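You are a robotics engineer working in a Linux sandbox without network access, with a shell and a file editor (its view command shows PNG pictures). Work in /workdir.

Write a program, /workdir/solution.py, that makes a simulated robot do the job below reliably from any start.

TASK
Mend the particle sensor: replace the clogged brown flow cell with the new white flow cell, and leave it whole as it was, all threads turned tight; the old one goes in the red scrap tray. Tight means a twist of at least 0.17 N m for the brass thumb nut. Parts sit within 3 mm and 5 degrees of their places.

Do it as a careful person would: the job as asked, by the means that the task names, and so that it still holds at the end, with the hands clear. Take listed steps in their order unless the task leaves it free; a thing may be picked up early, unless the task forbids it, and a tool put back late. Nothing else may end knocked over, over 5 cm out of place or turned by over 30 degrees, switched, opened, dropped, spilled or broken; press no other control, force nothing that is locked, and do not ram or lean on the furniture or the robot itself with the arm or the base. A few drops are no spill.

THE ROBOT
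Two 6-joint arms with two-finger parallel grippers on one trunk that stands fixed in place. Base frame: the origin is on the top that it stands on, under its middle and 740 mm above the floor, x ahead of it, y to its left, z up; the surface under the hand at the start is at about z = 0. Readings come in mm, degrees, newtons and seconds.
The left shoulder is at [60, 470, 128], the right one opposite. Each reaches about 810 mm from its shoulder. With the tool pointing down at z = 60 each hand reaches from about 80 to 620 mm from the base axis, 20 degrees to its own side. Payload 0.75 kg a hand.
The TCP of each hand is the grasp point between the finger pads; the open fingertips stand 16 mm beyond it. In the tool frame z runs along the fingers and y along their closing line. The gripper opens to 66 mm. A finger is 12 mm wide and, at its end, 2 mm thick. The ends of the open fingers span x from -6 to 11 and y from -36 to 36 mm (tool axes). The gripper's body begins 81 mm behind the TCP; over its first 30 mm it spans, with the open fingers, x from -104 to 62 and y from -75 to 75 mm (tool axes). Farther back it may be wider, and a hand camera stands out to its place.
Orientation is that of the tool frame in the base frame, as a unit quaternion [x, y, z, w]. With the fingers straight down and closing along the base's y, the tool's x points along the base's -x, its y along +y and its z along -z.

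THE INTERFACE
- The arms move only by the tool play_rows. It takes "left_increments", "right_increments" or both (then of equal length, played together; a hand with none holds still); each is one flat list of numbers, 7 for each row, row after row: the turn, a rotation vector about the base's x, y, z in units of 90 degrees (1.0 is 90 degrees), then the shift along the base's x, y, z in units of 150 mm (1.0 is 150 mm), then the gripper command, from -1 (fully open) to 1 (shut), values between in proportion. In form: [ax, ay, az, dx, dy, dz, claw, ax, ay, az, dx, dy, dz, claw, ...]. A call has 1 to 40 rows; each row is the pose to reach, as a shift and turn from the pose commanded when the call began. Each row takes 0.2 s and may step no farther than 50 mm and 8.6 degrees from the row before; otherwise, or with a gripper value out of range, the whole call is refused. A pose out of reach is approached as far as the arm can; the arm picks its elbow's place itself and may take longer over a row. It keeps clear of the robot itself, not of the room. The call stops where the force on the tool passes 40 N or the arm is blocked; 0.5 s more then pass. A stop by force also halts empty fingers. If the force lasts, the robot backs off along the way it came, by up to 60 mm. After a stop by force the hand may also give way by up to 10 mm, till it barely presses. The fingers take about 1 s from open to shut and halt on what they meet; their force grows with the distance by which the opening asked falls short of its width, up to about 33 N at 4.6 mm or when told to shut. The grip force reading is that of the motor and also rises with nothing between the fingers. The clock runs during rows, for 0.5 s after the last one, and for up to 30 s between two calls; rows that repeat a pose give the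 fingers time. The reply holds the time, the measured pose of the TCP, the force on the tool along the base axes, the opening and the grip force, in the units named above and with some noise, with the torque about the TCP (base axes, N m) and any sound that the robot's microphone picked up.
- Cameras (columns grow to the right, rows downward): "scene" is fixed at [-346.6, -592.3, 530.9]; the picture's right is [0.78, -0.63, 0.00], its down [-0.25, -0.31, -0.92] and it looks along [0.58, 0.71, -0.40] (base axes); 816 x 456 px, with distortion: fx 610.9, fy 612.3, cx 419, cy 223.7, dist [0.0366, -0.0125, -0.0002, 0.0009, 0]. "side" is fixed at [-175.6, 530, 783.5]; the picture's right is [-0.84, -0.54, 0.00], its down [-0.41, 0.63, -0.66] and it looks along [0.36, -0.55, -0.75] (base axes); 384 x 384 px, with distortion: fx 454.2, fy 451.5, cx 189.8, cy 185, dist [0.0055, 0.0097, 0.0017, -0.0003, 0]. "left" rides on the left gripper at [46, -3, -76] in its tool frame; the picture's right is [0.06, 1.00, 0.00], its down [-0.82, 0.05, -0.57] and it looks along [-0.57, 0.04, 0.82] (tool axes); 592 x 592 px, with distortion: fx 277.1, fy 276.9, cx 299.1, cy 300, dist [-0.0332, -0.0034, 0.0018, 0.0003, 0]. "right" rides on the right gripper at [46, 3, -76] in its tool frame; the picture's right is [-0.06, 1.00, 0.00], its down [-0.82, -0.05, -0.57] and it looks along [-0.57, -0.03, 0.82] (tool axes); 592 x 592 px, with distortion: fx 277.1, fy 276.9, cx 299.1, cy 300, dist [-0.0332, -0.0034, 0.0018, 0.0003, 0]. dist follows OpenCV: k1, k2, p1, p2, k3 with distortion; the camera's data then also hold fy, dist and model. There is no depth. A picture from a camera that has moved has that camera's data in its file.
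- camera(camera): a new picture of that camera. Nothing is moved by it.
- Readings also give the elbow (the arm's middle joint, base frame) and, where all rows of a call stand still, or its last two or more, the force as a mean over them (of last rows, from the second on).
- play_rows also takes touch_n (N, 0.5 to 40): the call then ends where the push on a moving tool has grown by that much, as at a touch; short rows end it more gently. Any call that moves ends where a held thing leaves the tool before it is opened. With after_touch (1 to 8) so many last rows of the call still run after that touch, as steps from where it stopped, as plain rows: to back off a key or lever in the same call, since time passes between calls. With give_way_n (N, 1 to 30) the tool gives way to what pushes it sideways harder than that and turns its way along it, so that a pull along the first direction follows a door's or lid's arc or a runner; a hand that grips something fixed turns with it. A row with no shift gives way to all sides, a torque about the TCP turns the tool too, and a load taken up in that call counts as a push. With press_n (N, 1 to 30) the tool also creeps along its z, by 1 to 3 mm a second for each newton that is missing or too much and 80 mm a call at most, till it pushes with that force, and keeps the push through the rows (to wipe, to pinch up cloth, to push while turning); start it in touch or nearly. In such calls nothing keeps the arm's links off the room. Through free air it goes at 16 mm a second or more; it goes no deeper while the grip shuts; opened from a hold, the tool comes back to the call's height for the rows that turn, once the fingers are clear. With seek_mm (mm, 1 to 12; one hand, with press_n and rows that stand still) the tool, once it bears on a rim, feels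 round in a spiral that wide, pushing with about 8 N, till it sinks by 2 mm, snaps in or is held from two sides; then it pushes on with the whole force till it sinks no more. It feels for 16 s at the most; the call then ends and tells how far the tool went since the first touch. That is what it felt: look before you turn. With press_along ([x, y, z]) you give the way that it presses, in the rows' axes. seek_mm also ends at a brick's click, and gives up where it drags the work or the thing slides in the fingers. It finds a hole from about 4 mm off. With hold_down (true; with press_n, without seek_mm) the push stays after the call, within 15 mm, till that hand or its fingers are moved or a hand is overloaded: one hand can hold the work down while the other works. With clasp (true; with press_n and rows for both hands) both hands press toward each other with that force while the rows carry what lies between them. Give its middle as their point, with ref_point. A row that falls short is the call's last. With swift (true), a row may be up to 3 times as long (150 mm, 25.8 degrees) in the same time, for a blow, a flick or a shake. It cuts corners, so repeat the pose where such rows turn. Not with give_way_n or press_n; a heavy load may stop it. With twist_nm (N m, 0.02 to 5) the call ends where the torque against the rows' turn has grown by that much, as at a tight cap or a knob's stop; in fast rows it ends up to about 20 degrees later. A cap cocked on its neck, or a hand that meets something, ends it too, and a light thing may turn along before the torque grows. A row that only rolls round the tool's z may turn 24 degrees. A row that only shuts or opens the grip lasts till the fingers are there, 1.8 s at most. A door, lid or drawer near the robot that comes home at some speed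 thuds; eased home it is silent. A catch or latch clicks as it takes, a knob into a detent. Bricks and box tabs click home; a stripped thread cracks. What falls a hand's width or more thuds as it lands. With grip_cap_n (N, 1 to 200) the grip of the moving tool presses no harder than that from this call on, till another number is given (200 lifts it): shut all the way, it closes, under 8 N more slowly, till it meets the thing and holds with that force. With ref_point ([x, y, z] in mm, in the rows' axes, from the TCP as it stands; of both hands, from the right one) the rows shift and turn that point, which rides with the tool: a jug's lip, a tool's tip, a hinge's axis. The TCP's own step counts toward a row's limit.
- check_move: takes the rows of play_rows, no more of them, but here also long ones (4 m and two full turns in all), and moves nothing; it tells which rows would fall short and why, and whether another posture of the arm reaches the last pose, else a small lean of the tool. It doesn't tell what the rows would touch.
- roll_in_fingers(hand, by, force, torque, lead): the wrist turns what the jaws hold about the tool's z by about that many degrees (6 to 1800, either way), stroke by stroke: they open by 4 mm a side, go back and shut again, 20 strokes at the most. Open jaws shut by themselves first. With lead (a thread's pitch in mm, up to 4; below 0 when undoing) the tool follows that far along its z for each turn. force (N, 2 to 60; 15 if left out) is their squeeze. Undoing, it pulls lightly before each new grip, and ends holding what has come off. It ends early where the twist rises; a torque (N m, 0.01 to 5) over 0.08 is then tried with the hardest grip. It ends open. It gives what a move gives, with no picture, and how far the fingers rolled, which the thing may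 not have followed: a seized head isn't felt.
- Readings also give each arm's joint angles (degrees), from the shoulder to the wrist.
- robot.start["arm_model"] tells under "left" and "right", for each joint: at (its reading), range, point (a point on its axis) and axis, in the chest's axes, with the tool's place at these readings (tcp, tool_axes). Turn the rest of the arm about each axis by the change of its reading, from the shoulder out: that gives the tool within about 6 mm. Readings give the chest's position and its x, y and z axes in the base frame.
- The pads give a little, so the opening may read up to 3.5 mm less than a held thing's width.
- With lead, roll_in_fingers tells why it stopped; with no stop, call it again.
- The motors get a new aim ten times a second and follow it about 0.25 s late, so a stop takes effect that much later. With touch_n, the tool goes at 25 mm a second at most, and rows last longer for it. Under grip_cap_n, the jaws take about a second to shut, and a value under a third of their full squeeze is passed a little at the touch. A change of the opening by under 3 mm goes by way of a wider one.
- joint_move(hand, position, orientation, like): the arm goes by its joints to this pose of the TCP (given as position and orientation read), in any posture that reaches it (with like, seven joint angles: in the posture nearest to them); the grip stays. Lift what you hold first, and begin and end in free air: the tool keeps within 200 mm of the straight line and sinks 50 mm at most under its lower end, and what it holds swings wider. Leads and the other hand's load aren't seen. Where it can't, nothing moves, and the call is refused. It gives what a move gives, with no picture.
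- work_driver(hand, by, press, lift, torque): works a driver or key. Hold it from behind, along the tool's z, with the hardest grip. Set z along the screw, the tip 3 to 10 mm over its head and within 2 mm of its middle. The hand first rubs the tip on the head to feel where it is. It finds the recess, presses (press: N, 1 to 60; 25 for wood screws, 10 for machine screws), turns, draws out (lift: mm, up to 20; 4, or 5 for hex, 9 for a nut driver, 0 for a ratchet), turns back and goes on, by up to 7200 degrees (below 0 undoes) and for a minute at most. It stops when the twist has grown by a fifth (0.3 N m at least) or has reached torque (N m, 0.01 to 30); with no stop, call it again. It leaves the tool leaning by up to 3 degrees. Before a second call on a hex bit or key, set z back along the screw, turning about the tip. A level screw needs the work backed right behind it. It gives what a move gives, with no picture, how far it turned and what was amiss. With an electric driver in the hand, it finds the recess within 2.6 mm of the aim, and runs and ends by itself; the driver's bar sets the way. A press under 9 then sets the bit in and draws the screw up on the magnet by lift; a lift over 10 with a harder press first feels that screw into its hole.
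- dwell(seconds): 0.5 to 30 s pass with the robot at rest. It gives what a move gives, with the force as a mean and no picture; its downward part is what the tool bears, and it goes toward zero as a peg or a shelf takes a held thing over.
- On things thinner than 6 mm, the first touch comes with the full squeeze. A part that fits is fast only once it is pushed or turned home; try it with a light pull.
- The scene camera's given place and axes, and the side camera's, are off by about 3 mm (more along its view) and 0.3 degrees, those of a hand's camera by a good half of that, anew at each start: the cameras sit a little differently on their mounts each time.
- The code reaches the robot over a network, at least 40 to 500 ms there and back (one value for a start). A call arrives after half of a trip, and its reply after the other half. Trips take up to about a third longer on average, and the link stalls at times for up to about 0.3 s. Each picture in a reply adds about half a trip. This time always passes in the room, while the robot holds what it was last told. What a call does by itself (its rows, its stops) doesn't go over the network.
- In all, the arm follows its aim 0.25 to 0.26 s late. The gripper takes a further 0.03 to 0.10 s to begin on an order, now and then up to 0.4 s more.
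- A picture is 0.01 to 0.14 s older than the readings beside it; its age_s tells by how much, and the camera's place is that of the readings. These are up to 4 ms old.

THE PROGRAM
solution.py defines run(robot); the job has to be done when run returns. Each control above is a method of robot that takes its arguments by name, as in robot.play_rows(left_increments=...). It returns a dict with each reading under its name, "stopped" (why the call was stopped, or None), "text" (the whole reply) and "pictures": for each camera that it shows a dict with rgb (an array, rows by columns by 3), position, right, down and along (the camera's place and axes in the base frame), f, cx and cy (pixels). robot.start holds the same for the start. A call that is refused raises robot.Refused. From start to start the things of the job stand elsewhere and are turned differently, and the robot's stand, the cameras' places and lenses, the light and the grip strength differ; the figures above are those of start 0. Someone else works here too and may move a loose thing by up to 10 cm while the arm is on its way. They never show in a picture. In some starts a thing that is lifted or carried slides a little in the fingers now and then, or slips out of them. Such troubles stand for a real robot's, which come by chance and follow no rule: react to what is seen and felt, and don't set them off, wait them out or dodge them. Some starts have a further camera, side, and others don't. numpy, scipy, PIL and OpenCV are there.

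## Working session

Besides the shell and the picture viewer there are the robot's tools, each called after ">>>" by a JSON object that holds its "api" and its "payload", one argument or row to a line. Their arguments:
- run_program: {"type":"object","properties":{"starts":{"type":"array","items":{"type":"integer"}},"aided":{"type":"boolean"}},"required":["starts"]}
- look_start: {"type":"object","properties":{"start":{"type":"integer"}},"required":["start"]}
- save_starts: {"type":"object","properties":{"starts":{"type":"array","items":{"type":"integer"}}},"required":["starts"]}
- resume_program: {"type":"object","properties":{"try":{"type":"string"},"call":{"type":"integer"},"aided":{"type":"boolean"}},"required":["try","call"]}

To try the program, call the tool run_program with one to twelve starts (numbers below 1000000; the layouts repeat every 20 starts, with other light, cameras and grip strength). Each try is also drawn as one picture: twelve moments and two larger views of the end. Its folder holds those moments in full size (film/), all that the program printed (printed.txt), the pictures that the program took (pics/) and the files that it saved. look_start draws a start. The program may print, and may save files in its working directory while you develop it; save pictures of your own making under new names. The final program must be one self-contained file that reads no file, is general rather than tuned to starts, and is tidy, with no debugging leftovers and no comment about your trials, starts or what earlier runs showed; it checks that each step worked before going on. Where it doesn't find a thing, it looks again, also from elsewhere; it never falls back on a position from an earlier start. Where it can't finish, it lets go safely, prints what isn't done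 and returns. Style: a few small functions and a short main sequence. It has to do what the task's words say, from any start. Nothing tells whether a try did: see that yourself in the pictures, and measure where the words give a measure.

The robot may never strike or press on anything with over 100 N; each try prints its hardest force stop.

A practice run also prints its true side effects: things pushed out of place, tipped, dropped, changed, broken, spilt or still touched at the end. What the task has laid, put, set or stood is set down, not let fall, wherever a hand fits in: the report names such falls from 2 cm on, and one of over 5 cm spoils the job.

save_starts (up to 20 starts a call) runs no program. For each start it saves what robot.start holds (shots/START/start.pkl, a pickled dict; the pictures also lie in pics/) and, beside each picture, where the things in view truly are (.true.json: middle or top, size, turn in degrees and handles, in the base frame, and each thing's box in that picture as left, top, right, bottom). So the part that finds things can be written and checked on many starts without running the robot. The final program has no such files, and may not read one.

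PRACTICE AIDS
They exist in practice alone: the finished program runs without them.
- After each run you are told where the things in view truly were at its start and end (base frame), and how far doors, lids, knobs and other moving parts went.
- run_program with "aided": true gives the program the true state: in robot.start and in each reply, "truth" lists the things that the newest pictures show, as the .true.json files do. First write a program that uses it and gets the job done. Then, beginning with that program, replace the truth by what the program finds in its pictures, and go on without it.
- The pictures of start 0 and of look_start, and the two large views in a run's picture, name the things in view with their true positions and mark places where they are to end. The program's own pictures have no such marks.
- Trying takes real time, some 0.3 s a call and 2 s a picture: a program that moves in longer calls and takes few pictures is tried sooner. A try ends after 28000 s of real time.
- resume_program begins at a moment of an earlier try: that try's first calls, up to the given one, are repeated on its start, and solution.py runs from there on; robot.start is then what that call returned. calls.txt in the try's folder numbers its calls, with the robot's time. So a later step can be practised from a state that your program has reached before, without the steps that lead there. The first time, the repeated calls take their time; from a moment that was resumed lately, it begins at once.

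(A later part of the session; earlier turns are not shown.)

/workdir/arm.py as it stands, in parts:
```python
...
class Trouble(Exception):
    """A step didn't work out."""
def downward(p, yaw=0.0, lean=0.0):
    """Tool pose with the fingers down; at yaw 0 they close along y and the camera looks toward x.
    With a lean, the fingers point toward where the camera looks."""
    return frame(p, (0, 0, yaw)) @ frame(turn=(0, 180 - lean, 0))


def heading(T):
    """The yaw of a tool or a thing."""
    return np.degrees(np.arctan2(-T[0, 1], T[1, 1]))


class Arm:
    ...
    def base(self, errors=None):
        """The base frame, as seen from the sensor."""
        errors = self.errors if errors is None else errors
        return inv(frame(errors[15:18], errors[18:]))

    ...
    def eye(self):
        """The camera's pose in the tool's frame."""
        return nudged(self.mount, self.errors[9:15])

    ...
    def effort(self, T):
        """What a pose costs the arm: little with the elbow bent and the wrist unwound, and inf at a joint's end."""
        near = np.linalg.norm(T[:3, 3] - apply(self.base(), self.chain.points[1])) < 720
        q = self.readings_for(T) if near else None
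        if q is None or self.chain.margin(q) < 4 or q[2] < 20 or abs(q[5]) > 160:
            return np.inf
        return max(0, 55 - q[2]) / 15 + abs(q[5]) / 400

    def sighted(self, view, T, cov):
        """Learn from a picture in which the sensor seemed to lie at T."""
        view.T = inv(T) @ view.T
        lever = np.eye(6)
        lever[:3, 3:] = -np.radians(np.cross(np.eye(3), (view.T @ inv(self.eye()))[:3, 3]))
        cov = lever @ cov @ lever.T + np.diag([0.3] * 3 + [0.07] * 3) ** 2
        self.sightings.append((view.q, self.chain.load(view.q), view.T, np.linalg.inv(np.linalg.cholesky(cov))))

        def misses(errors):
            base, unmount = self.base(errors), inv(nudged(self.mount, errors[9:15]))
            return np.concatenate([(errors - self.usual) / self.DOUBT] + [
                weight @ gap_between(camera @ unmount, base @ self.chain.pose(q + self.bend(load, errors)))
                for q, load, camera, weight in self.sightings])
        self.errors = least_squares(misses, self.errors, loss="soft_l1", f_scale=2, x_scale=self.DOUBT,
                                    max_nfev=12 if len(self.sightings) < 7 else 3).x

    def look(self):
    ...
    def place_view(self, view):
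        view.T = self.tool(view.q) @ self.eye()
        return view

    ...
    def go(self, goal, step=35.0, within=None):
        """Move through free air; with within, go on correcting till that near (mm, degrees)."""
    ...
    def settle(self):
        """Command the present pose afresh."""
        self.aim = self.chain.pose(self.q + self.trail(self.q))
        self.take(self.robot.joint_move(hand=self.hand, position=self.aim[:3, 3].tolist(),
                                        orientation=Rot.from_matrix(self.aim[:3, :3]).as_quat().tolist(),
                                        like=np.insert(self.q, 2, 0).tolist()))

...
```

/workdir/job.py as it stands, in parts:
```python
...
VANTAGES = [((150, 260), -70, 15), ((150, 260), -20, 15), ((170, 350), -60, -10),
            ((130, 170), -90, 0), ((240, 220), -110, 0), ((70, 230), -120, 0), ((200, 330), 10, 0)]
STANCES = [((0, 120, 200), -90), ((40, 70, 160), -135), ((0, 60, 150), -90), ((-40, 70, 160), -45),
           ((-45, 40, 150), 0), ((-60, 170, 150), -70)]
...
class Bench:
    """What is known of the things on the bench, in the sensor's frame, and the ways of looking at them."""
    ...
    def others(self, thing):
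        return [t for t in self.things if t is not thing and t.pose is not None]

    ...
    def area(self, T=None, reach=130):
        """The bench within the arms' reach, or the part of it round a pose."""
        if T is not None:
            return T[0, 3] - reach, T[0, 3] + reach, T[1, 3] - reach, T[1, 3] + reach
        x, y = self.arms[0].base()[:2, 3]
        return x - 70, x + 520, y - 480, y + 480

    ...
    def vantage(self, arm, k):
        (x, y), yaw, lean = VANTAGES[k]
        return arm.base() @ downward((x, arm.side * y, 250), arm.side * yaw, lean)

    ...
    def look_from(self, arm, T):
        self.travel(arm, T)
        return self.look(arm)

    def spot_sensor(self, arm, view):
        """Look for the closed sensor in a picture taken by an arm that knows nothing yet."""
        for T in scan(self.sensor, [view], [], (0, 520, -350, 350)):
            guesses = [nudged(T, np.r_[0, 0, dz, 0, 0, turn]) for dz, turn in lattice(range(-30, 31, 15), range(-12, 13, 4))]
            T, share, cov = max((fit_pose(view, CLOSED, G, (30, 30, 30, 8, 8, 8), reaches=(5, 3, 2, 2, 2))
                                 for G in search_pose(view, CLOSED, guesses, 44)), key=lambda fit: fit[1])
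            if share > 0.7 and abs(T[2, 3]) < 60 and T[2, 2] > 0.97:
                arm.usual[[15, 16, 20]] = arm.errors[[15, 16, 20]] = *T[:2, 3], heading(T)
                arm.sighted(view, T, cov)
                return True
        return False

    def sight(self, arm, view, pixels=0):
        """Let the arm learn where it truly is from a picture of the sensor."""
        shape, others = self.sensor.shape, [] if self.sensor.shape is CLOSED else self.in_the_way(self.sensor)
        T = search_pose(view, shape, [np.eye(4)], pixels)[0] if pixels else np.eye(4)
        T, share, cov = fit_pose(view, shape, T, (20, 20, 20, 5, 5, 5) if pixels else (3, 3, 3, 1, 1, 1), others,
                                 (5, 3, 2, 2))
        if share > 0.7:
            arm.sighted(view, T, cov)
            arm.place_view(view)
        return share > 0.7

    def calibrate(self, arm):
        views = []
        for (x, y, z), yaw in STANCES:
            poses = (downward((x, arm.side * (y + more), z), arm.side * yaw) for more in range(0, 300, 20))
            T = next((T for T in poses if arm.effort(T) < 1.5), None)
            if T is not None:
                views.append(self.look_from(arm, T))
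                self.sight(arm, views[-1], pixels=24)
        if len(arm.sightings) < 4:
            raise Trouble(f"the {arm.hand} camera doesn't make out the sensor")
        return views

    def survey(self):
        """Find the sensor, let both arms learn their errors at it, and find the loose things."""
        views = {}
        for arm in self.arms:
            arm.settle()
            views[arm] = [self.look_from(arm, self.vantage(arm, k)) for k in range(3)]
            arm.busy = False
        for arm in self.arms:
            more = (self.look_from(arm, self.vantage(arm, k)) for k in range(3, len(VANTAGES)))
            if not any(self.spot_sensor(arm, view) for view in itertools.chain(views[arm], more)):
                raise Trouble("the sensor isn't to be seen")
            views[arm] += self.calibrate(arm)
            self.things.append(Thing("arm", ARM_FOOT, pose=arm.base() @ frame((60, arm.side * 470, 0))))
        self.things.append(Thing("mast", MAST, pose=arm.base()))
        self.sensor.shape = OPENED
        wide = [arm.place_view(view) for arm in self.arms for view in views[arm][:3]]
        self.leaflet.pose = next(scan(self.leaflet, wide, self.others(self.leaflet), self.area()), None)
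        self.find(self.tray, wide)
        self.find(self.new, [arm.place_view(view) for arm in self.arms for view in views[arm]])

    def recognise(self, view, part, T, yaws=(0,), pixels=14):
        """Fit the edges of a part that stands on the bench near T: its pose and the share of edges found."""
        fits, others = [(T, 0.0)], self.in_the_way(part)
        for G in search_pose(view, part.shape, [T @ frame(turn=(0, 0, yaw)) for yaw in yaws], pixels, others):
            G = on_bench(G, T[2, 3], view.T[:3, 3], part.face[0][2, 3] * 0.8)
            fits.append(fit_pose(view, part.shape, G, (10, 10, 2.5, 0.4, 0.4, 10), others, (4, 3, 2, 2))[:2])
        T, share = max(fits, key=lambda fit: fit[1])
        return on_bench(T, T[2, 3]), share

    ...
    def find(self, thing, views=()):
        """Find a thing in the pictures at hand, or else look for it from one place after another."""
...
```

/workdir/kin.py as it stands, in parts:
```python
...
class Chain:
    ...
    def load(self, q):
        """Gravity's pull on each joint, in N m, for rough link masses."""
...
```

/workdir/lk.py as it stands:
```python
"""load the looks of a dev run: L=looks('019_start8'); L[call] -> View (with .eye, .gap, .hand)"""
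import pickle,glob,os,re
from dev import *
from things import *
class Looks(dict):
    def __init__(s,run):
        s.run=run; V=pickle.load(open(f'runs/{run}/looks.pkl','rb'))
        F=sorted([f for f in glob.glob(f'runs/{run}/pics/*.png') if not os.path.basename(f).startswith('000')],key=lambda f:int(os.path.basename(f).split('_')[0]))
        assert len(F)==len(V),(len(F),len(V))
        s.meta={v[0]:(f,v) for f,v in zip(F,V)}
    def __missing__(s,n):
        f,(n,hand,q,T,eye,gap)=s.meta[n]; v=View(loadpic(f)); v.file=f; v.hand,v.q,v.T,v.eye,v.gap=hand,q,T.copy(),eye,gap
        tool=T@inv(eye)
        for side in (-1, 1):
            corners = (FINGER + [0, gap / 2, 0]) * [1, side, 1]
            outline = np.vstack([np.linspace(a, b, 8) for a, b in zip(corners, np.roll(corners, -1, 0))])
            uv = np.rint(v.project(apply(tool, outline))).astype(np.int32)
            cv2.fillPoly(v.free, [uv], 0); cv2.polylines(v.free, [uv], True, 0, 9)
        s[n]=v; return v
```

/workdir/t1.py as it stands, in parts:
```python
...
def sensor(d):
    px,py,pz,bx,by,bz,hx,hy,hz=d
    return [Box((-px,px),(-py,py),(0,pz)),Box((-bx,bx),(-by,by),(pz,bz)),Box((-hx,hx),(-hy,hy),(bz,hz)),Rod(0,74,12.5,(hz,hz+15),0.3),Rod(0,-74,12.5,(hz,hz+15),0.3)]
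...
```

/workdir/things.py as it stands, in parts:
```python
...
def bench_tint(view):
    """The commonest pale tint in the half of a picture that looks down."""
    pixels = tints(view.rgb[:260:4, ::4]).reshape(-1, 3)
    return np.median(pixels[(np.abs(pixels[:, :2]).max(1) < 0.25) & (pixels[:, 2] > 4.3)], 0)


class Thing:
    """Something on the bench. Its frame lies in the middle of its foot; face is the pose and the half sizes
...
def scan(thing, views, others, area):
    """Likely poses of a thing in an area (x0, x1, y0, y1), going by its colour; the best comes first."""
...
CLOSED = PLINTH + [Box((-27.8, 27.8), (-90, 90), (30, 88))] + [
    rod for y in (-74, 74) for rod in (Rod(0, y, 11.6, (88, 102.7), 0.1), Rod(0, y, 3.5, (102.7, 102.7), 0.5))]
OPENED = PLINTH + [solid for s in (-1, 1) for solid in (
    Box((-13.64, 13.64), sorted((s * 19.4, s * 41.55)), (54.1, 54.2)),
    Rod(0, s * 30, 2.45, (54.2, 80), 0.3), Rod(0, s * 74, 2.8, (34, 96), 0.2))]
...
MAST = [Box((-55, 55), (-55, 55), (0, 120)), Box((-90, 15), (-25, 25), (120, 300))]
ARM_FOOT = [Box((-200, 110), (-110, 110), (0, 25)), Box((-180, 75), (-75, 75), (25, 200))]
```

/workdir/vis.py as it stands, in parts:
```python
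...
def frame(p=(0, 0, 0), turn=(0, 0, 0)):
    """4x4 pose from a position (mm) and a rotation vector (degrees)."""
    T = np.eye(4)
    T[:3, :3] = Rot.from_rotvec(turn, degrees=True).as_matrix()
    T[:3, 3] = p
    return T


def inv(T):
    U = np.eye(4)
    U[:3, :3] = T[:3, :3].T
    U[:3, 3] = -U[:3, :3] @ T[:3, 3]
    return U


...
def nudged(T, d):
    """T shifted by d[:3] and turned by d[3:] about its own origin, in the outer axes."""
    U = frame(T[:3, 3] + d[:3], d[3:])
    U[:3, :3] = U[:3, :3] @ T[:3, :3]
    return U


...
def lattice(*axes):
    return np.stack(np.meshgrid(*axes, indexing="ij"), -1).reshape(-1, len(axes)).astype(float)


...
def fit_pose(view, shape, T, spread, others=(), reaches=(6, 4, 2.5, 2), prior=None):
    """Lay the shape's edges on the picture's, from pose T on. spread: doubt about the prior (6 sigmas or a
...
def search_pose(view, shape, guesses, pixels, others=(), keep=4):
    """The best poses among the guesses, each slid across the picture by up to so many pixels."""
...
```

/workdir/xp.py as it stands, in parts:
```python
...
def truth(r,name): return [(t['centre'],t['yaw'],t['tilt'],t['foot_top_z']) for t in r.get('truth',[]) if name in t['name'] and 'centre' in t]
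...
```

View /workdir/v/m.png

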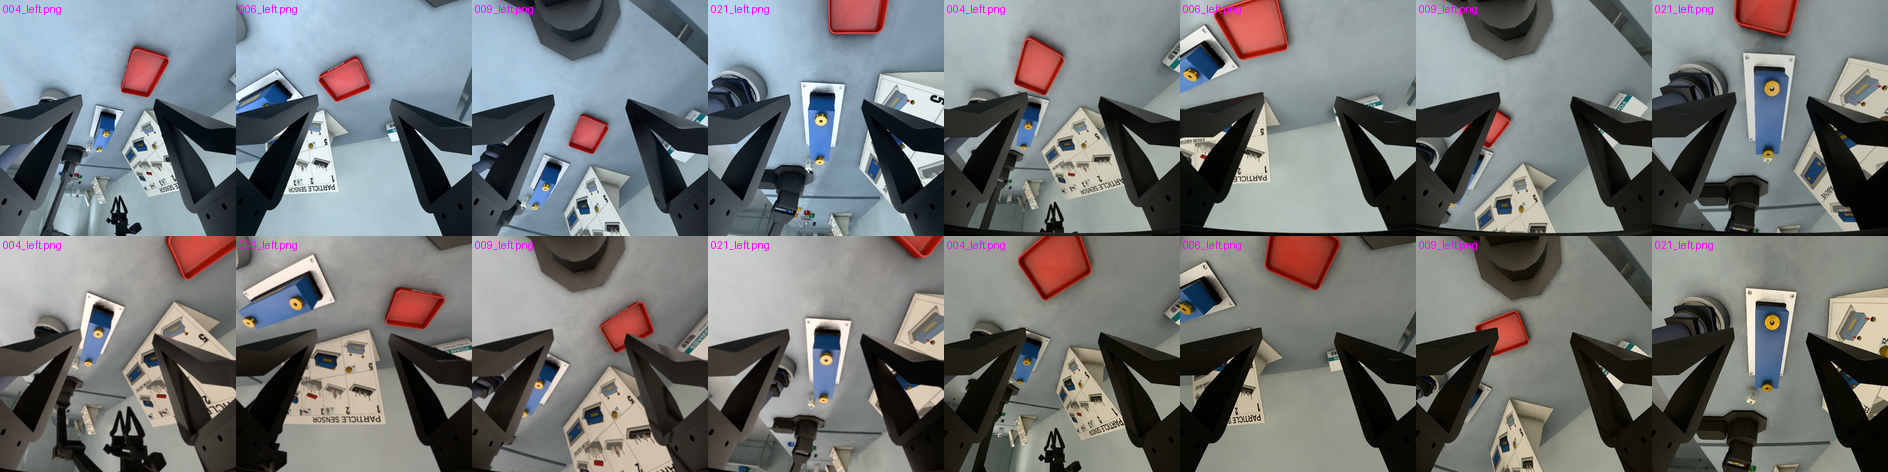

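```bash
cd /workdir && python3 - <<'E'
s=open('arm.py').read()
s=s.replace('''    def sighted(self''','''    def expect(self, T):
        """Take the sensor to stand at T, as this arm has reckoned so far."""
        T = inv(self.base()) @ T
        self.usual[[15, 16, 20]] = self.errors[[15, 16, 20]] = *T[:2, 3], heading(T)

    def sighted(self''')
open('arm.py','w').write(s)
s=open('job.py').read()
a=s.index('    def spot_sensor('); b=s.index('    def sight(')
s=s[:a]+'''    def spot_sensor(self, arm, view):
        """Look for the closed sensor in a picture taken by an arm that knows only roughly where it is."""
        for T in scan(self.sensor, [view], [], self.area(np.eye(4))):
            guesses = [nudged(T, np.r_[0, 0, dz, 0, 0, turn]) for dz, turn in lattice(range(-30, 31, 15), range(-12, 13, 4))]
            T, share, cov = max((fit_pose(view, CLOSED, G, (30, 30, 30, 8, 8, 8), reaches=(5, 3, 2, 2, 2))
                                 for G in search_pose(view, CLOSED, guesses, 44)), key=lambda fit: fit[1])
            if share > 0.8 and abs(T[2, 3]) < 60 and T[2, 2] > 0.97:
                arm.expect(T)
                arm.sighted(view, T, cov)
                return True
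        return False

'''+s[b:]
a=s.index('    def calibrate('); b=s.index('    def recognise(')
s=s[:a]+'''    def calibrate(self, arm):
        """Let an arm learn its errors by looking at the sensor from all round; gives the pictures."""
        views = []
        for (x, y, z), yaw in STANCES * 2:
            poses = (downward((x, arm.side * (y + more), z), arm.side * yaw) for more in range(0, 300, 20))
            T = next((T for T in poses if arm.effort(T) < 1.5), None)
            if T is not None and len(arm.sightings) < len(STANCES):
                views.append(self.look_from(arm, T))
                if not (arm.sightings and self.sight(arm, views[-1], pixels=24)):
                    self.spot_sensor(arm, arm.place_view(views[-1]))
        if len(arm.sightings) < 4:
            raise Trouble(f"the {arm.hand} camera doesn't make out the sensor")
        return views

    def survey(self):
        """Find the sensor, let both arms learn their errors at it, and find the loose things."""
        wide = []
        for arm in self.arms:
            arm.settle()
        for k in range(len(VANTAGES)):
            for arm in self.arms:
                arm.go(self.vantage(arm, k), step=45)
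                wide.append((arm, self.look(arm)))
            rough = next(scan(self.sensor, [view for _, view in wide], [], self.area()), None) if k > 1 else None
            if rough is not None:
                break
        else:
            raise Trouble("the sensor isn't to be seen")
        close = []
        for arm in self.arms:
            arm.expect(rough)
            close += [(arm, view) for view in self.calibrate(arm)]
            rough = inv(arm.base())
            self.things.append(Thing("arm", ARM_FOOT, pose=arm.base() @ frame((60, arm.side * 470, 0))))
        self.things.append(Thing("mast", MAST, pose=arm.base()))
        self.sensor.shape = OPENED
        wide, close = ([arm.place_view(view) for arm, view in views] for views in (wide, close))
        self.leaflet.pose = next(scan(self.leaflet, wide, self.others(self.leaflet), self.area()), None)
        self.find(self.tray, wide)
        self.find(self.new, wide + close)

'''+s[b:]
open('job.py','w').write(s)
E
cat > t16.py <<'E'
from lk import *
from job import *
import time,sys
class Rb: Refused=Exception
for run in sorted(glob.glob('runs/021*')+glob.glob('runs/019*')):
    run=run[5:]; s=int(run.split('start')[1]); r=Rb(); r.start=pickle.load(open(f'shots/{s}/start.pkl','rb')); b=Bench(r); L=Looks(run)
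    S=[t for t in json.load(open(f'shots/{s}/pics/000_scene.true.json'))['things'] if 'hood' in t['name']][0]['centre'][:2]
    ns=sorted(L.meta); A={a.hand:a for a in b.arms}; W=[]
    for n in ns[:6]:
        v=L[n]; a=A[v.hand]; a.bench=bench_tint(v) if a.bench is None else a.bench; v.bench=a.bench; W.append(a.place_view(v))
    t0=time.time(); T=next(scan(b.sensor,W,[],b.area()),None); out=[(T[:2,3]-S).round(),round(heading(T))]
    for a in b.arms:
        a.expect(T); vs=[L[n] for n in ns[6:18] if L.meta[n][1][1]==a.hand]
        for v in vs:
            v.bench=a.bench; a.place_view(v)
            out.append('s' if a.sightings and b.sight(a,v,pixels=24) else 'S' if b.spot_sensor(a,v) else '-')
        out.append((a.errors[15:17]-S).round()); T=inv(a.base())
    print(run,*out,round(time.time()-t0))
E
python3 t16.py
```

```text
019_start0 [ -4. -50.] 2 S s s s s s [-8. -0.] - - S s s s [-12.   7.] 22
019_start3 [-18. -52.] 0 S s s s s s [-4. -4.] - - S s s s [1. 4.] 17
019_start4 [-74.  29.] 92 S s s s s s [4. 3.] S s s s s s [0. 1.] 14
019_start8 [-0. 35.] 0 S s s s s s [-14.  -5.] S s s s s s [-9.  4.] 15
021_start1 [-20. -31.] 0 S s s s s s [10.  3.] [10.  3.] 10
021_start10 [-10. -40.] 0 S s s s s s [-10.  -2.] S s s s s s [10. -2.] 16
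021_start11 [-21. -38.] 0 S s s s s s [10.  7.] [10.  7.] 9
021_start13 [-67. -24.] 90 S - s s s s [3. 0.] [3. 0.] 14
021_start14 [-9. 23.] 0 S s s s s s [-1. -0.] S s s s s s [ 3. -4.] 16
021_start16 [-23.  59.] 15 S s s s s s [-12.   1.] [-12.   1.] 11
021_start19 [-16. -24.] -2 S s s s s s [10.  3.] S s s s s s [ 1. -5.] 14
021_start2 [ -5. -33.] -10 S s s s s s [13.  7.] S s s s s s [ 6. -2.] 16
021_start5 [-17.  40.] 2 S s s s s s [-18.  -6.] S s s s s s [-3. -3.] 17
021_start6 [ -9. -55.] 0 S s s s s s [-2.  2.] S s s s s s [-3.  4.] 17
021_start7 [-31. -48.] 0 S s s s s s [-15.  -5.] S s s s s s [-2.  3.] 16
021_start9 [-76. -59.] 95 S s s s s s [2. 4.] S s s s s s [-10.   5.] 14
```

```bash
cd /workdir && grep -A14 "move brown" runs/021_start2/log.txt | cut -c1-150; grep -E "check.* brown" runs/021_start*/log.txt | cut -c9-130 | awk '{print $1,$5,$(NF-2),$(NF-1)}' | tr '\n' ';' | cut -c1-1500; echo; grep -B6 -A22 -m1 "slipped" runs/021_start19/log.txt | cut -c1-170;  grep -B4 -A14 -m1 "slipped" runs/021_start14/log.txt | cut -c1-170
```

```text
 207   441 move brown in_tray scrap cpu 49.49
 207   441  plan: (L tool[0. 0. 50.]y-90 lean0 [-114.2 239.2 4.  0.  0. 25. ])
 210   448  go: R tool[80. -243.1 140. ]y43 off [0.9 0.7 -0.5 0. -0.1 -0.2] 
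 211   451  go: R tool[-78.5 -297.8 250. ]y60 off [-0.7 0. -0.4 -0.2 0.2 -0. ] 
 212   456  go: L tool[0. 0. 140.]y-90 off [-0.3 -1. -1. 0.2 -0.1 0. ] 
 213   458  go: L tool[0. 0. 118.]y-90 off [-0.9 -0.6 -0.4 -0.3 -0.1 -0.2] 
 214   458  sighted: L [-0.3 0.3 0.1 -0.1 0. -0. ] 0.95
 214   458  detect: False brown [0. 0. 18. 0. 0. 0.] T[0, 0]z18y0t0
 214   458  check: False brown [0. 0. 18. 0. 0. 0.] 0.45 T[0, 0]z18y0t0
 214   458  find  brown
 215   461   go: L tool[-0.8 -0.9 140. ]y-90 off [0.1 -0. 1.4 -0. -0. 0.1] 
 216   465   go: L tool[-79.1 394.4 250.2]y-62 off [0.3 0.2 -1.4 0. 0.2 -0.1] 
 217   469   go: R tool[-9.5 -167.2 250. ]y110 off [-1.2 -0.9 0.4 0.2 0.1 0.1] 
 218   469   detect: False brown [0. 0. 18. 0. 0. 0.] T[0, 0]z18y0t0
 219   472   go: R tool[-119.9 -118.1 250. ]y90 off [1. 0.2 0.2 0. -0.1 -0.2] 
_start10/log.txt: True 0.69 T[0,;_start10/log.txt: True 0.71 T[0,;_start10/log.txt: True 0.51 T[14,;_start14/log.txt: True 0.64 T[0,;_start14/log.txt: True 0.59 T[0,;_start14/log.txt: True 0.48 T[-91,;_start19/log.txt: True 0.69 T[0,;_start19/log.txt: True 0.66 T[0,;_start19/log.txt: True 0.35 T[63,;_start2/log.txt: False 0.45 T[0,;_start2/log.txt: False 0.52 T[0,;_start2/log.txt: False 0.54 T[0,;_start2/log.txt: False 0.53 T[0,;_start2/log.txt: False 0.54 T[0,;_start2/log.txt: True 0.58 T[0,;_start2/log.txt: True 0.55 T[0,;_start2/log.txt: True 0.47 T[-120,;_start5/log.txt: True 0.65 T[0,;_start5/log.txt: False 0.53 T[0,;_start5/log.txt: True 0.65 T[0,;_start5/log.txt: True 0.58 T[0,;_start5/log.txt: True 0.45 T[-121,;_start6/log.txt: True 0.60 T[0,;_start6/log.txt: True 0.60 T[0,;_start6/log.txt: True 0.50 T[-105,;_start7/log.txt: True 0.57 T[0,;_start7/log.txt: True 0.63 T[0,;_start7/log.txt: True 0.51 T[3,;_start9/log.txt: False 0.52 T[0,;_start9/log.txt: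 False 0.55 T[0,;_start9/log.txt: False 0.53 T[0,;_start9/log.txt: False 0.53 T[0,;_start9/log.txt: True 0.59 T[0,;_start9/log.txt: True 0.58 T[0,;_start9/log.txt: True 0.50 T[131,;

 303   656  check: True keeper [139.6 -86.8 -2.7 0. 0. -0.4] 1.00 T[141, -87]z0y-1t0
 308   668  go: R tool[139.6 -86.8 16.8]y90 off [-0.4 -0.4 -0.6 0. -0.1 0.2] 1
 311   672  draw: tool[139.4 -87.4 28.7]y90 [0.3 0.4 -4.2]
 312   672  regard: [-0.4 -0.2 -0.7 0. -0.4 0.3] [139.7 -86.9 9.9 0.4 -0.1 -0.5] [91. 91. 90.9 91. ] 27.20 T[142, -87]z12y-1t0
 312   672  insert  R keeper [0. 0. 68. 0. 0. 0.]
 313   676   !!  stopped in row 9 (right hand): the held thing left the tool; the commanded pose is now the measured one
 314   677   TROUBLE in go the keeper bar slipped from the fingers
 314   677  free_hands 
 317   682   go: R tool[138.1 -87.9 140. ]y90 off [-0.2 0.1 -0.4 -0.1 0.2 -0.1] 
 318   685   go: R tool[-23.6 -245.1 250.3]y60 off [1.9 1.4 0. -0.1 -0.1 0.3] 
 318   685   find  keeper
 319   689    go: R tool[45.6 -114.7 250.3]y110 off [-0.6 -0.7 -1.7 -0.2 0.4 0.2] 
 320   689    recognise: keeper [149.1 -90.3 -0.1 0. 0. 147.8] 0.45
 320   689    recognise: keeper [161.2 -71.4 -0.1 0. 0. 147.5] 0.29
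 320   689    detect: False keeper [138. -87.4 0. 0. 0. -0.7] T[152, -97]z0y-32t90
 321   699    go: R tool[6.3 -224.9 250.3]y-10 off [-0.6 -0.8 0.8 0. -0.1 -0.1] 
 322   699    recognise: keeper [155.8 -102.2 0.1 0.  0. 143.1] 0.48
 322   699    detect: False keeper [138. -87.4 0. 0. 0. -0.7] T[152, -97]z0y-32t90
 323   707    go: R tool[-44.2 -155.3 250.2]y70 off [-1.3 -0.5 0.7 0.3 -0. 0.1] 
 324   707    recognise: keeper [160.4 -84.9 0. 0. 0. 147.9] 0.44
 324   707    recognise: keeper [165.9 -76.2 -0.1 0. 0. 148. ] 0.34
 324   707    detect: False keeper [138. -87.4 0. 0. 0. -0.7] T[152, -97]z0y-32t90
 325   714    go: R tool[-44.2 -155.3 250.2]y20 off [-0.5 0. 0. 0.3 -0. 0.1] 
 326   714    recognise: keeper [162.8 -86.9 0.1 0. 0. 148.3] 0.67
 326   714    detect: True keeper [162.8 -86.9 0.1 0. 0. -31.7] T[152, -97]z0y-32t90
 326   714  plan: (R tool[0. 0. 19.5]y90 lean20 [0. 0. 68. 0. 0. 0.])
 329   724  go: R tool[162.8 -86.9 140. ]y58 off [-0.2 -0.3 -0.3 -0.5 0.2 -0.1] 
 330   727  go: R tool[162.8 -86.9 69.6]y58 off [2.9 -1.3 1. -0. -0.2 -0.4] 
 331   727  recognise: keeper [163.3 -90.3 1.2 0. 0. -31.7] 0.33
 333   798  draw: tool[-127.6 15.6 57.9]y90 [0.6 1.7 -5.5]
 334   798  regard: [-0.5 0.1 1.5 0. 0.2 0.1] [-127.6 15.6 9.5 -0.5 -0. -0. ] [99.7 99.7 99.7 99.7] 55.50 T[-128, 16]z9y0t0
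 334   798  insert  R hood [0. 0. 30. 0. 0. 0.]
 335   803   !!  stopped in row 9 (right hand): the held thing left the tool; the commanded pose is now the measured one
 336   804   TROUBLE in go the hood slipped from the fingers
 336   804  free_hands 
 339   809   go: R tool[-127.7 14.7 163. ]y90 off [0.1 -0. 0.6 0. -0. -0. ] 
 340   814   go: R tool[-122.9 -347.8 250.3]y61 off [1.5 0.4 -0.7 0.1 0.1 0.2] 
 340   814   find  hood
 341   817    go: L tool[-163.5 169.5 250. ]y-90 off [1. -0.5 -0. 0.1 0.3 0. ] 
 342   817    recognise: hood [-116.2 6.9 0.1 0.  0.  2.2] 0.92
 342   817    detect: True hood [-116.2 6.9 0.1 0.  0.  2.2] T[-117, 6]z0y2t0
 342   817  plan: (R tool[0. 0. 47.]y90 lean0 [0. 0. 30. 0. 0. 0.])
 345   826  go: L tool[-162.5 169. 249.9]y-90 off [0.1 -0. 0.2 -0.1 -0. 0. ] 
 346   829  go: L tool[-123.9 349.6 249.9]y-60 off [2.4 1. 1.4 -0. -0. 0.2] 
 347   834  go: R tool[-116.2 6.9 140. ]y92 off [-0.7 -1. -0.5 -0. -0.1 -0.1] 
 348   836  go: R tool[-116.2 6.9 97.1]y92 off [-0.3 -0.6 0.4 -0.1 0.1 0.2] 
 349   836  recognise: hood [-116.7 5.7 -0.2 0.  0.  2.1] 0.96
 349   836  check: True hood [-116.7 5.7 -0.2 0.  0.  2.1] 0.95 T[-117, 6]z0y2t0
```

```bash
cd /workdir && cat > summ.py <<'E'
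"""python3 summ.py 021 : short digest of dev logs"""
import sys,glob,re,pickle,numpy as np
for d in sorted(glob.glob(f'runs/{sys.argv[1]}_start*'),key=lambda d:int(d.split('start')[1])):
    L=open(d+'/log.txt').read().split('\n'); out=[]
    for l in L:
        w=l.split()
        if len(w)<3 or not w[0].isdigit(): continue
        if w[2]=='move': out.append(f"|{w[3][:2]}{w[1]}")
        elif w[2]=='plan:' and len(w)>3 and 'lean' in l: m=re.search(r'\((.).*?y(-?\d+) lean(\d+)',l); out.append(m[1]+(f"~{m[3]}" if m[3]!='0' else ''))
        elif w[2]=='seek:': out.append('seek')
        elif w[2]=='start_thread:': out.append('ok' if float(w[3]) else 'MISS')
        elif w[2]=='tighten:': out.append('t'+w[3][1:])
        elif w[2]=='TROUBLE': out.append(f"[{w[0]} {' '.join(w[5:])}]")
        elif w[2]=='find' and len(out): out.append('find')
        elif w[2]=='!!' and 'force' in l: out.append('FORCE'+w[0])
        elif w[2]=='regard:':
            v=[float(x) for x in re.search(r'\[(.*?)\]',l)[1].split()]
            if abs(v[2])>4.5 or abs(v[4])>4 or abs(v[0])>3.5: out.append(f"slid({v[0]:.0f},{v[2]:.0f},{v[4]:.0f})")
    o=[]
    for x in out:
        if not o or o[-1]!=x: o.append(x)
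    print(d.split('start')[1],' '.join(o)[:int(sys.argv[2]) if len(sys.argv)>2 else 420])
E
python3 summ.py 021; cat > t17.py <<'E'
import pickle,glob,numpy as np
for d in sorted(glob.glob('runs/021_*')):
    S,tr=pickle.load(open(d+'/truth.pkl','rb')); last={}
    for n,T in tr:
        for t in T:
            if 'centre' not in t or 'nut' in t['name']: continue
            c=np.array(t['centre']); k=t['name']
            if k in last and t['foot_top_z'][0]<2 and last[k][2]<2 and np.abs(c-last[k][1]).max()>6: print(d,k,last[k][:2],n,c)
            last[k]=(n,c,t['foot_top_z'][0])
E
python3 t17.py; grep -B8 -A6 "TROUBLE" runs/021_start5/log.txt | cut -c1-150
```

```text
1 [26 the left camera doesn't make out the sensor]
2 |th102 R |th222 L |ho344 R |ke396 R |br441 L find [254 the brown flow cell isn't to be seen] L find [303 the brown flow cell isn't to be seen] L find [352 the brown flow cell isn't to be seen] L find [401 the brown flow cell isn't to be seen] L find [450 the brown flow cell isn't to be seen] L |wh1052 R |ke1107 R |ho1159 R |th1209 R ok t.33 |th1355 L ok
5 |th88 R |th209 L |ho340 R |ke391 R |br434 L~20 |wh502 R |ke563 R |ho614 R |th666 R ok t.35 |th822 L [469 the thumb nut doesn't stand on the hood] R ok t.30
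6 |th92 R |th209 L |ho328 L |ke376 R FORCE208 |br428 L |wh482 R |ke541 R |ho596 L |th657 R ok t.28 |th804 L find L ok t.29
7 |th97 R |th225 L |ho360 L |ke412 R |br465 L |wh520 R~20 seek |ke590 R seek |ho655 L |th718 R ok t.27 |th883 L ok t.29
9 |th91 R |th208 L |ho330 L |ke380 R |br431 L find [258 the brown flow cell isn't to be seen] L find [306 the brown flow cell isn't to be seen] L find [354 the brown flow cell isn't to be seen] L find [402 the brown flow cell isn't to be seen] L |wh853 R |ke912 R |ho963 L |th1018 R ok t.29 |th1169 L ok t.33
10 |th96 R |th225 R |ho366 R |ke419 R |br469 L~20 |wh533 R |ke603 R |ho661 R |th731 R ok t.30 |th889 R ok t.29
11 [26 the left camera doesn't make out the sensor]
13 [26 the left camera doesn't make out the sensor]
14 |th123 R |th269 L |ho430 R |ke494 R |br551 L |wh619 R slid(0,5,1) slid(-1,9,6) |ke702 R |ho767 R [336 the hood slipped from the fingers] find R |th890 R ok t.29 |th1074 L ok t.30
16 [26 the left camera doesn't make out the sensor]
19 |th100 R |th243 L |ho380 R |ke438 R |br491 L~20 |wh557 R |ke628 R [314 the keeper bar slipped from the fingers] find R~20 find [342 the keeper bar couldn't be moved]
runs/021_start19 red keeper bar (293, array([ 322., -242.,    5.])) 295 [ 336. -187.    5.]
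 456   854    go: L tool[87.1 181.9 133.5]y-44 off [-1.2 0.7 -1.6 -0.1 -0. -0. ] 
 457   861    go: L tool[0. 37.4 133.5]y91 off [-1.4 -0.5 1.5 0.2 0.1 0.3] 
 458   862    go: L tool[0. 37.4 118.6]y91 off [-0.8 -0.4 -3. 0.1 0. -0.1] 
 459   864    lower: True [-0.1 37.2 97.7 -0.5 0.4 135.5] [4.8 -13.7 1.6] T[0, 37]z98y134t2 T[0, -74]z88y115t0
 462   866    sighted: L [0.3 -0.5 -0.1 -0.1 0. -0. ] 0.99
 462   866    pinpoint: [-0.4 37.2 88. 0. -0. 135.6] 0.74 34.30 T[0, 37]z88y135t0 T[0, -74]z88y115t0
 467   875    go: L tool[-0.4 37.2 107.5]y91 off [0.2 0.7 -1.7 -0. -0.1 -0.2] 1
 469   876    sighted: L [0.2 -0.6 0.3 -0.3 -0. -0.2] 0.98
 469   876    TROUBLE in pinpoint the thumb nut doesn't stand on the hood
 469   876  free_hands 
 472   881   go: L tool[0.3 37.8 140. ]y90 off [-0.3 -0.3 -2.1 0.1 0.2 -0.1] 
 473   889   go: L tool[-66.6 455.8 250.1]y-59 off [-0.4 -0.2 2.5 -0. -0. 0.1] 
 473   889  plan: (R tool[0. 0. 19.5]y-90 lean0 [0. 74. 88. 0. 0. 180.])
 476   896  go: R tool[-0.5 39.9 157.5]y46 off [-1. -0.2 -0.1 -0.2 0.1 0.1] 
 477   896  sighted: R [0.1 0.6 -2.6 0.3 0.1 0. ] 1.00
```

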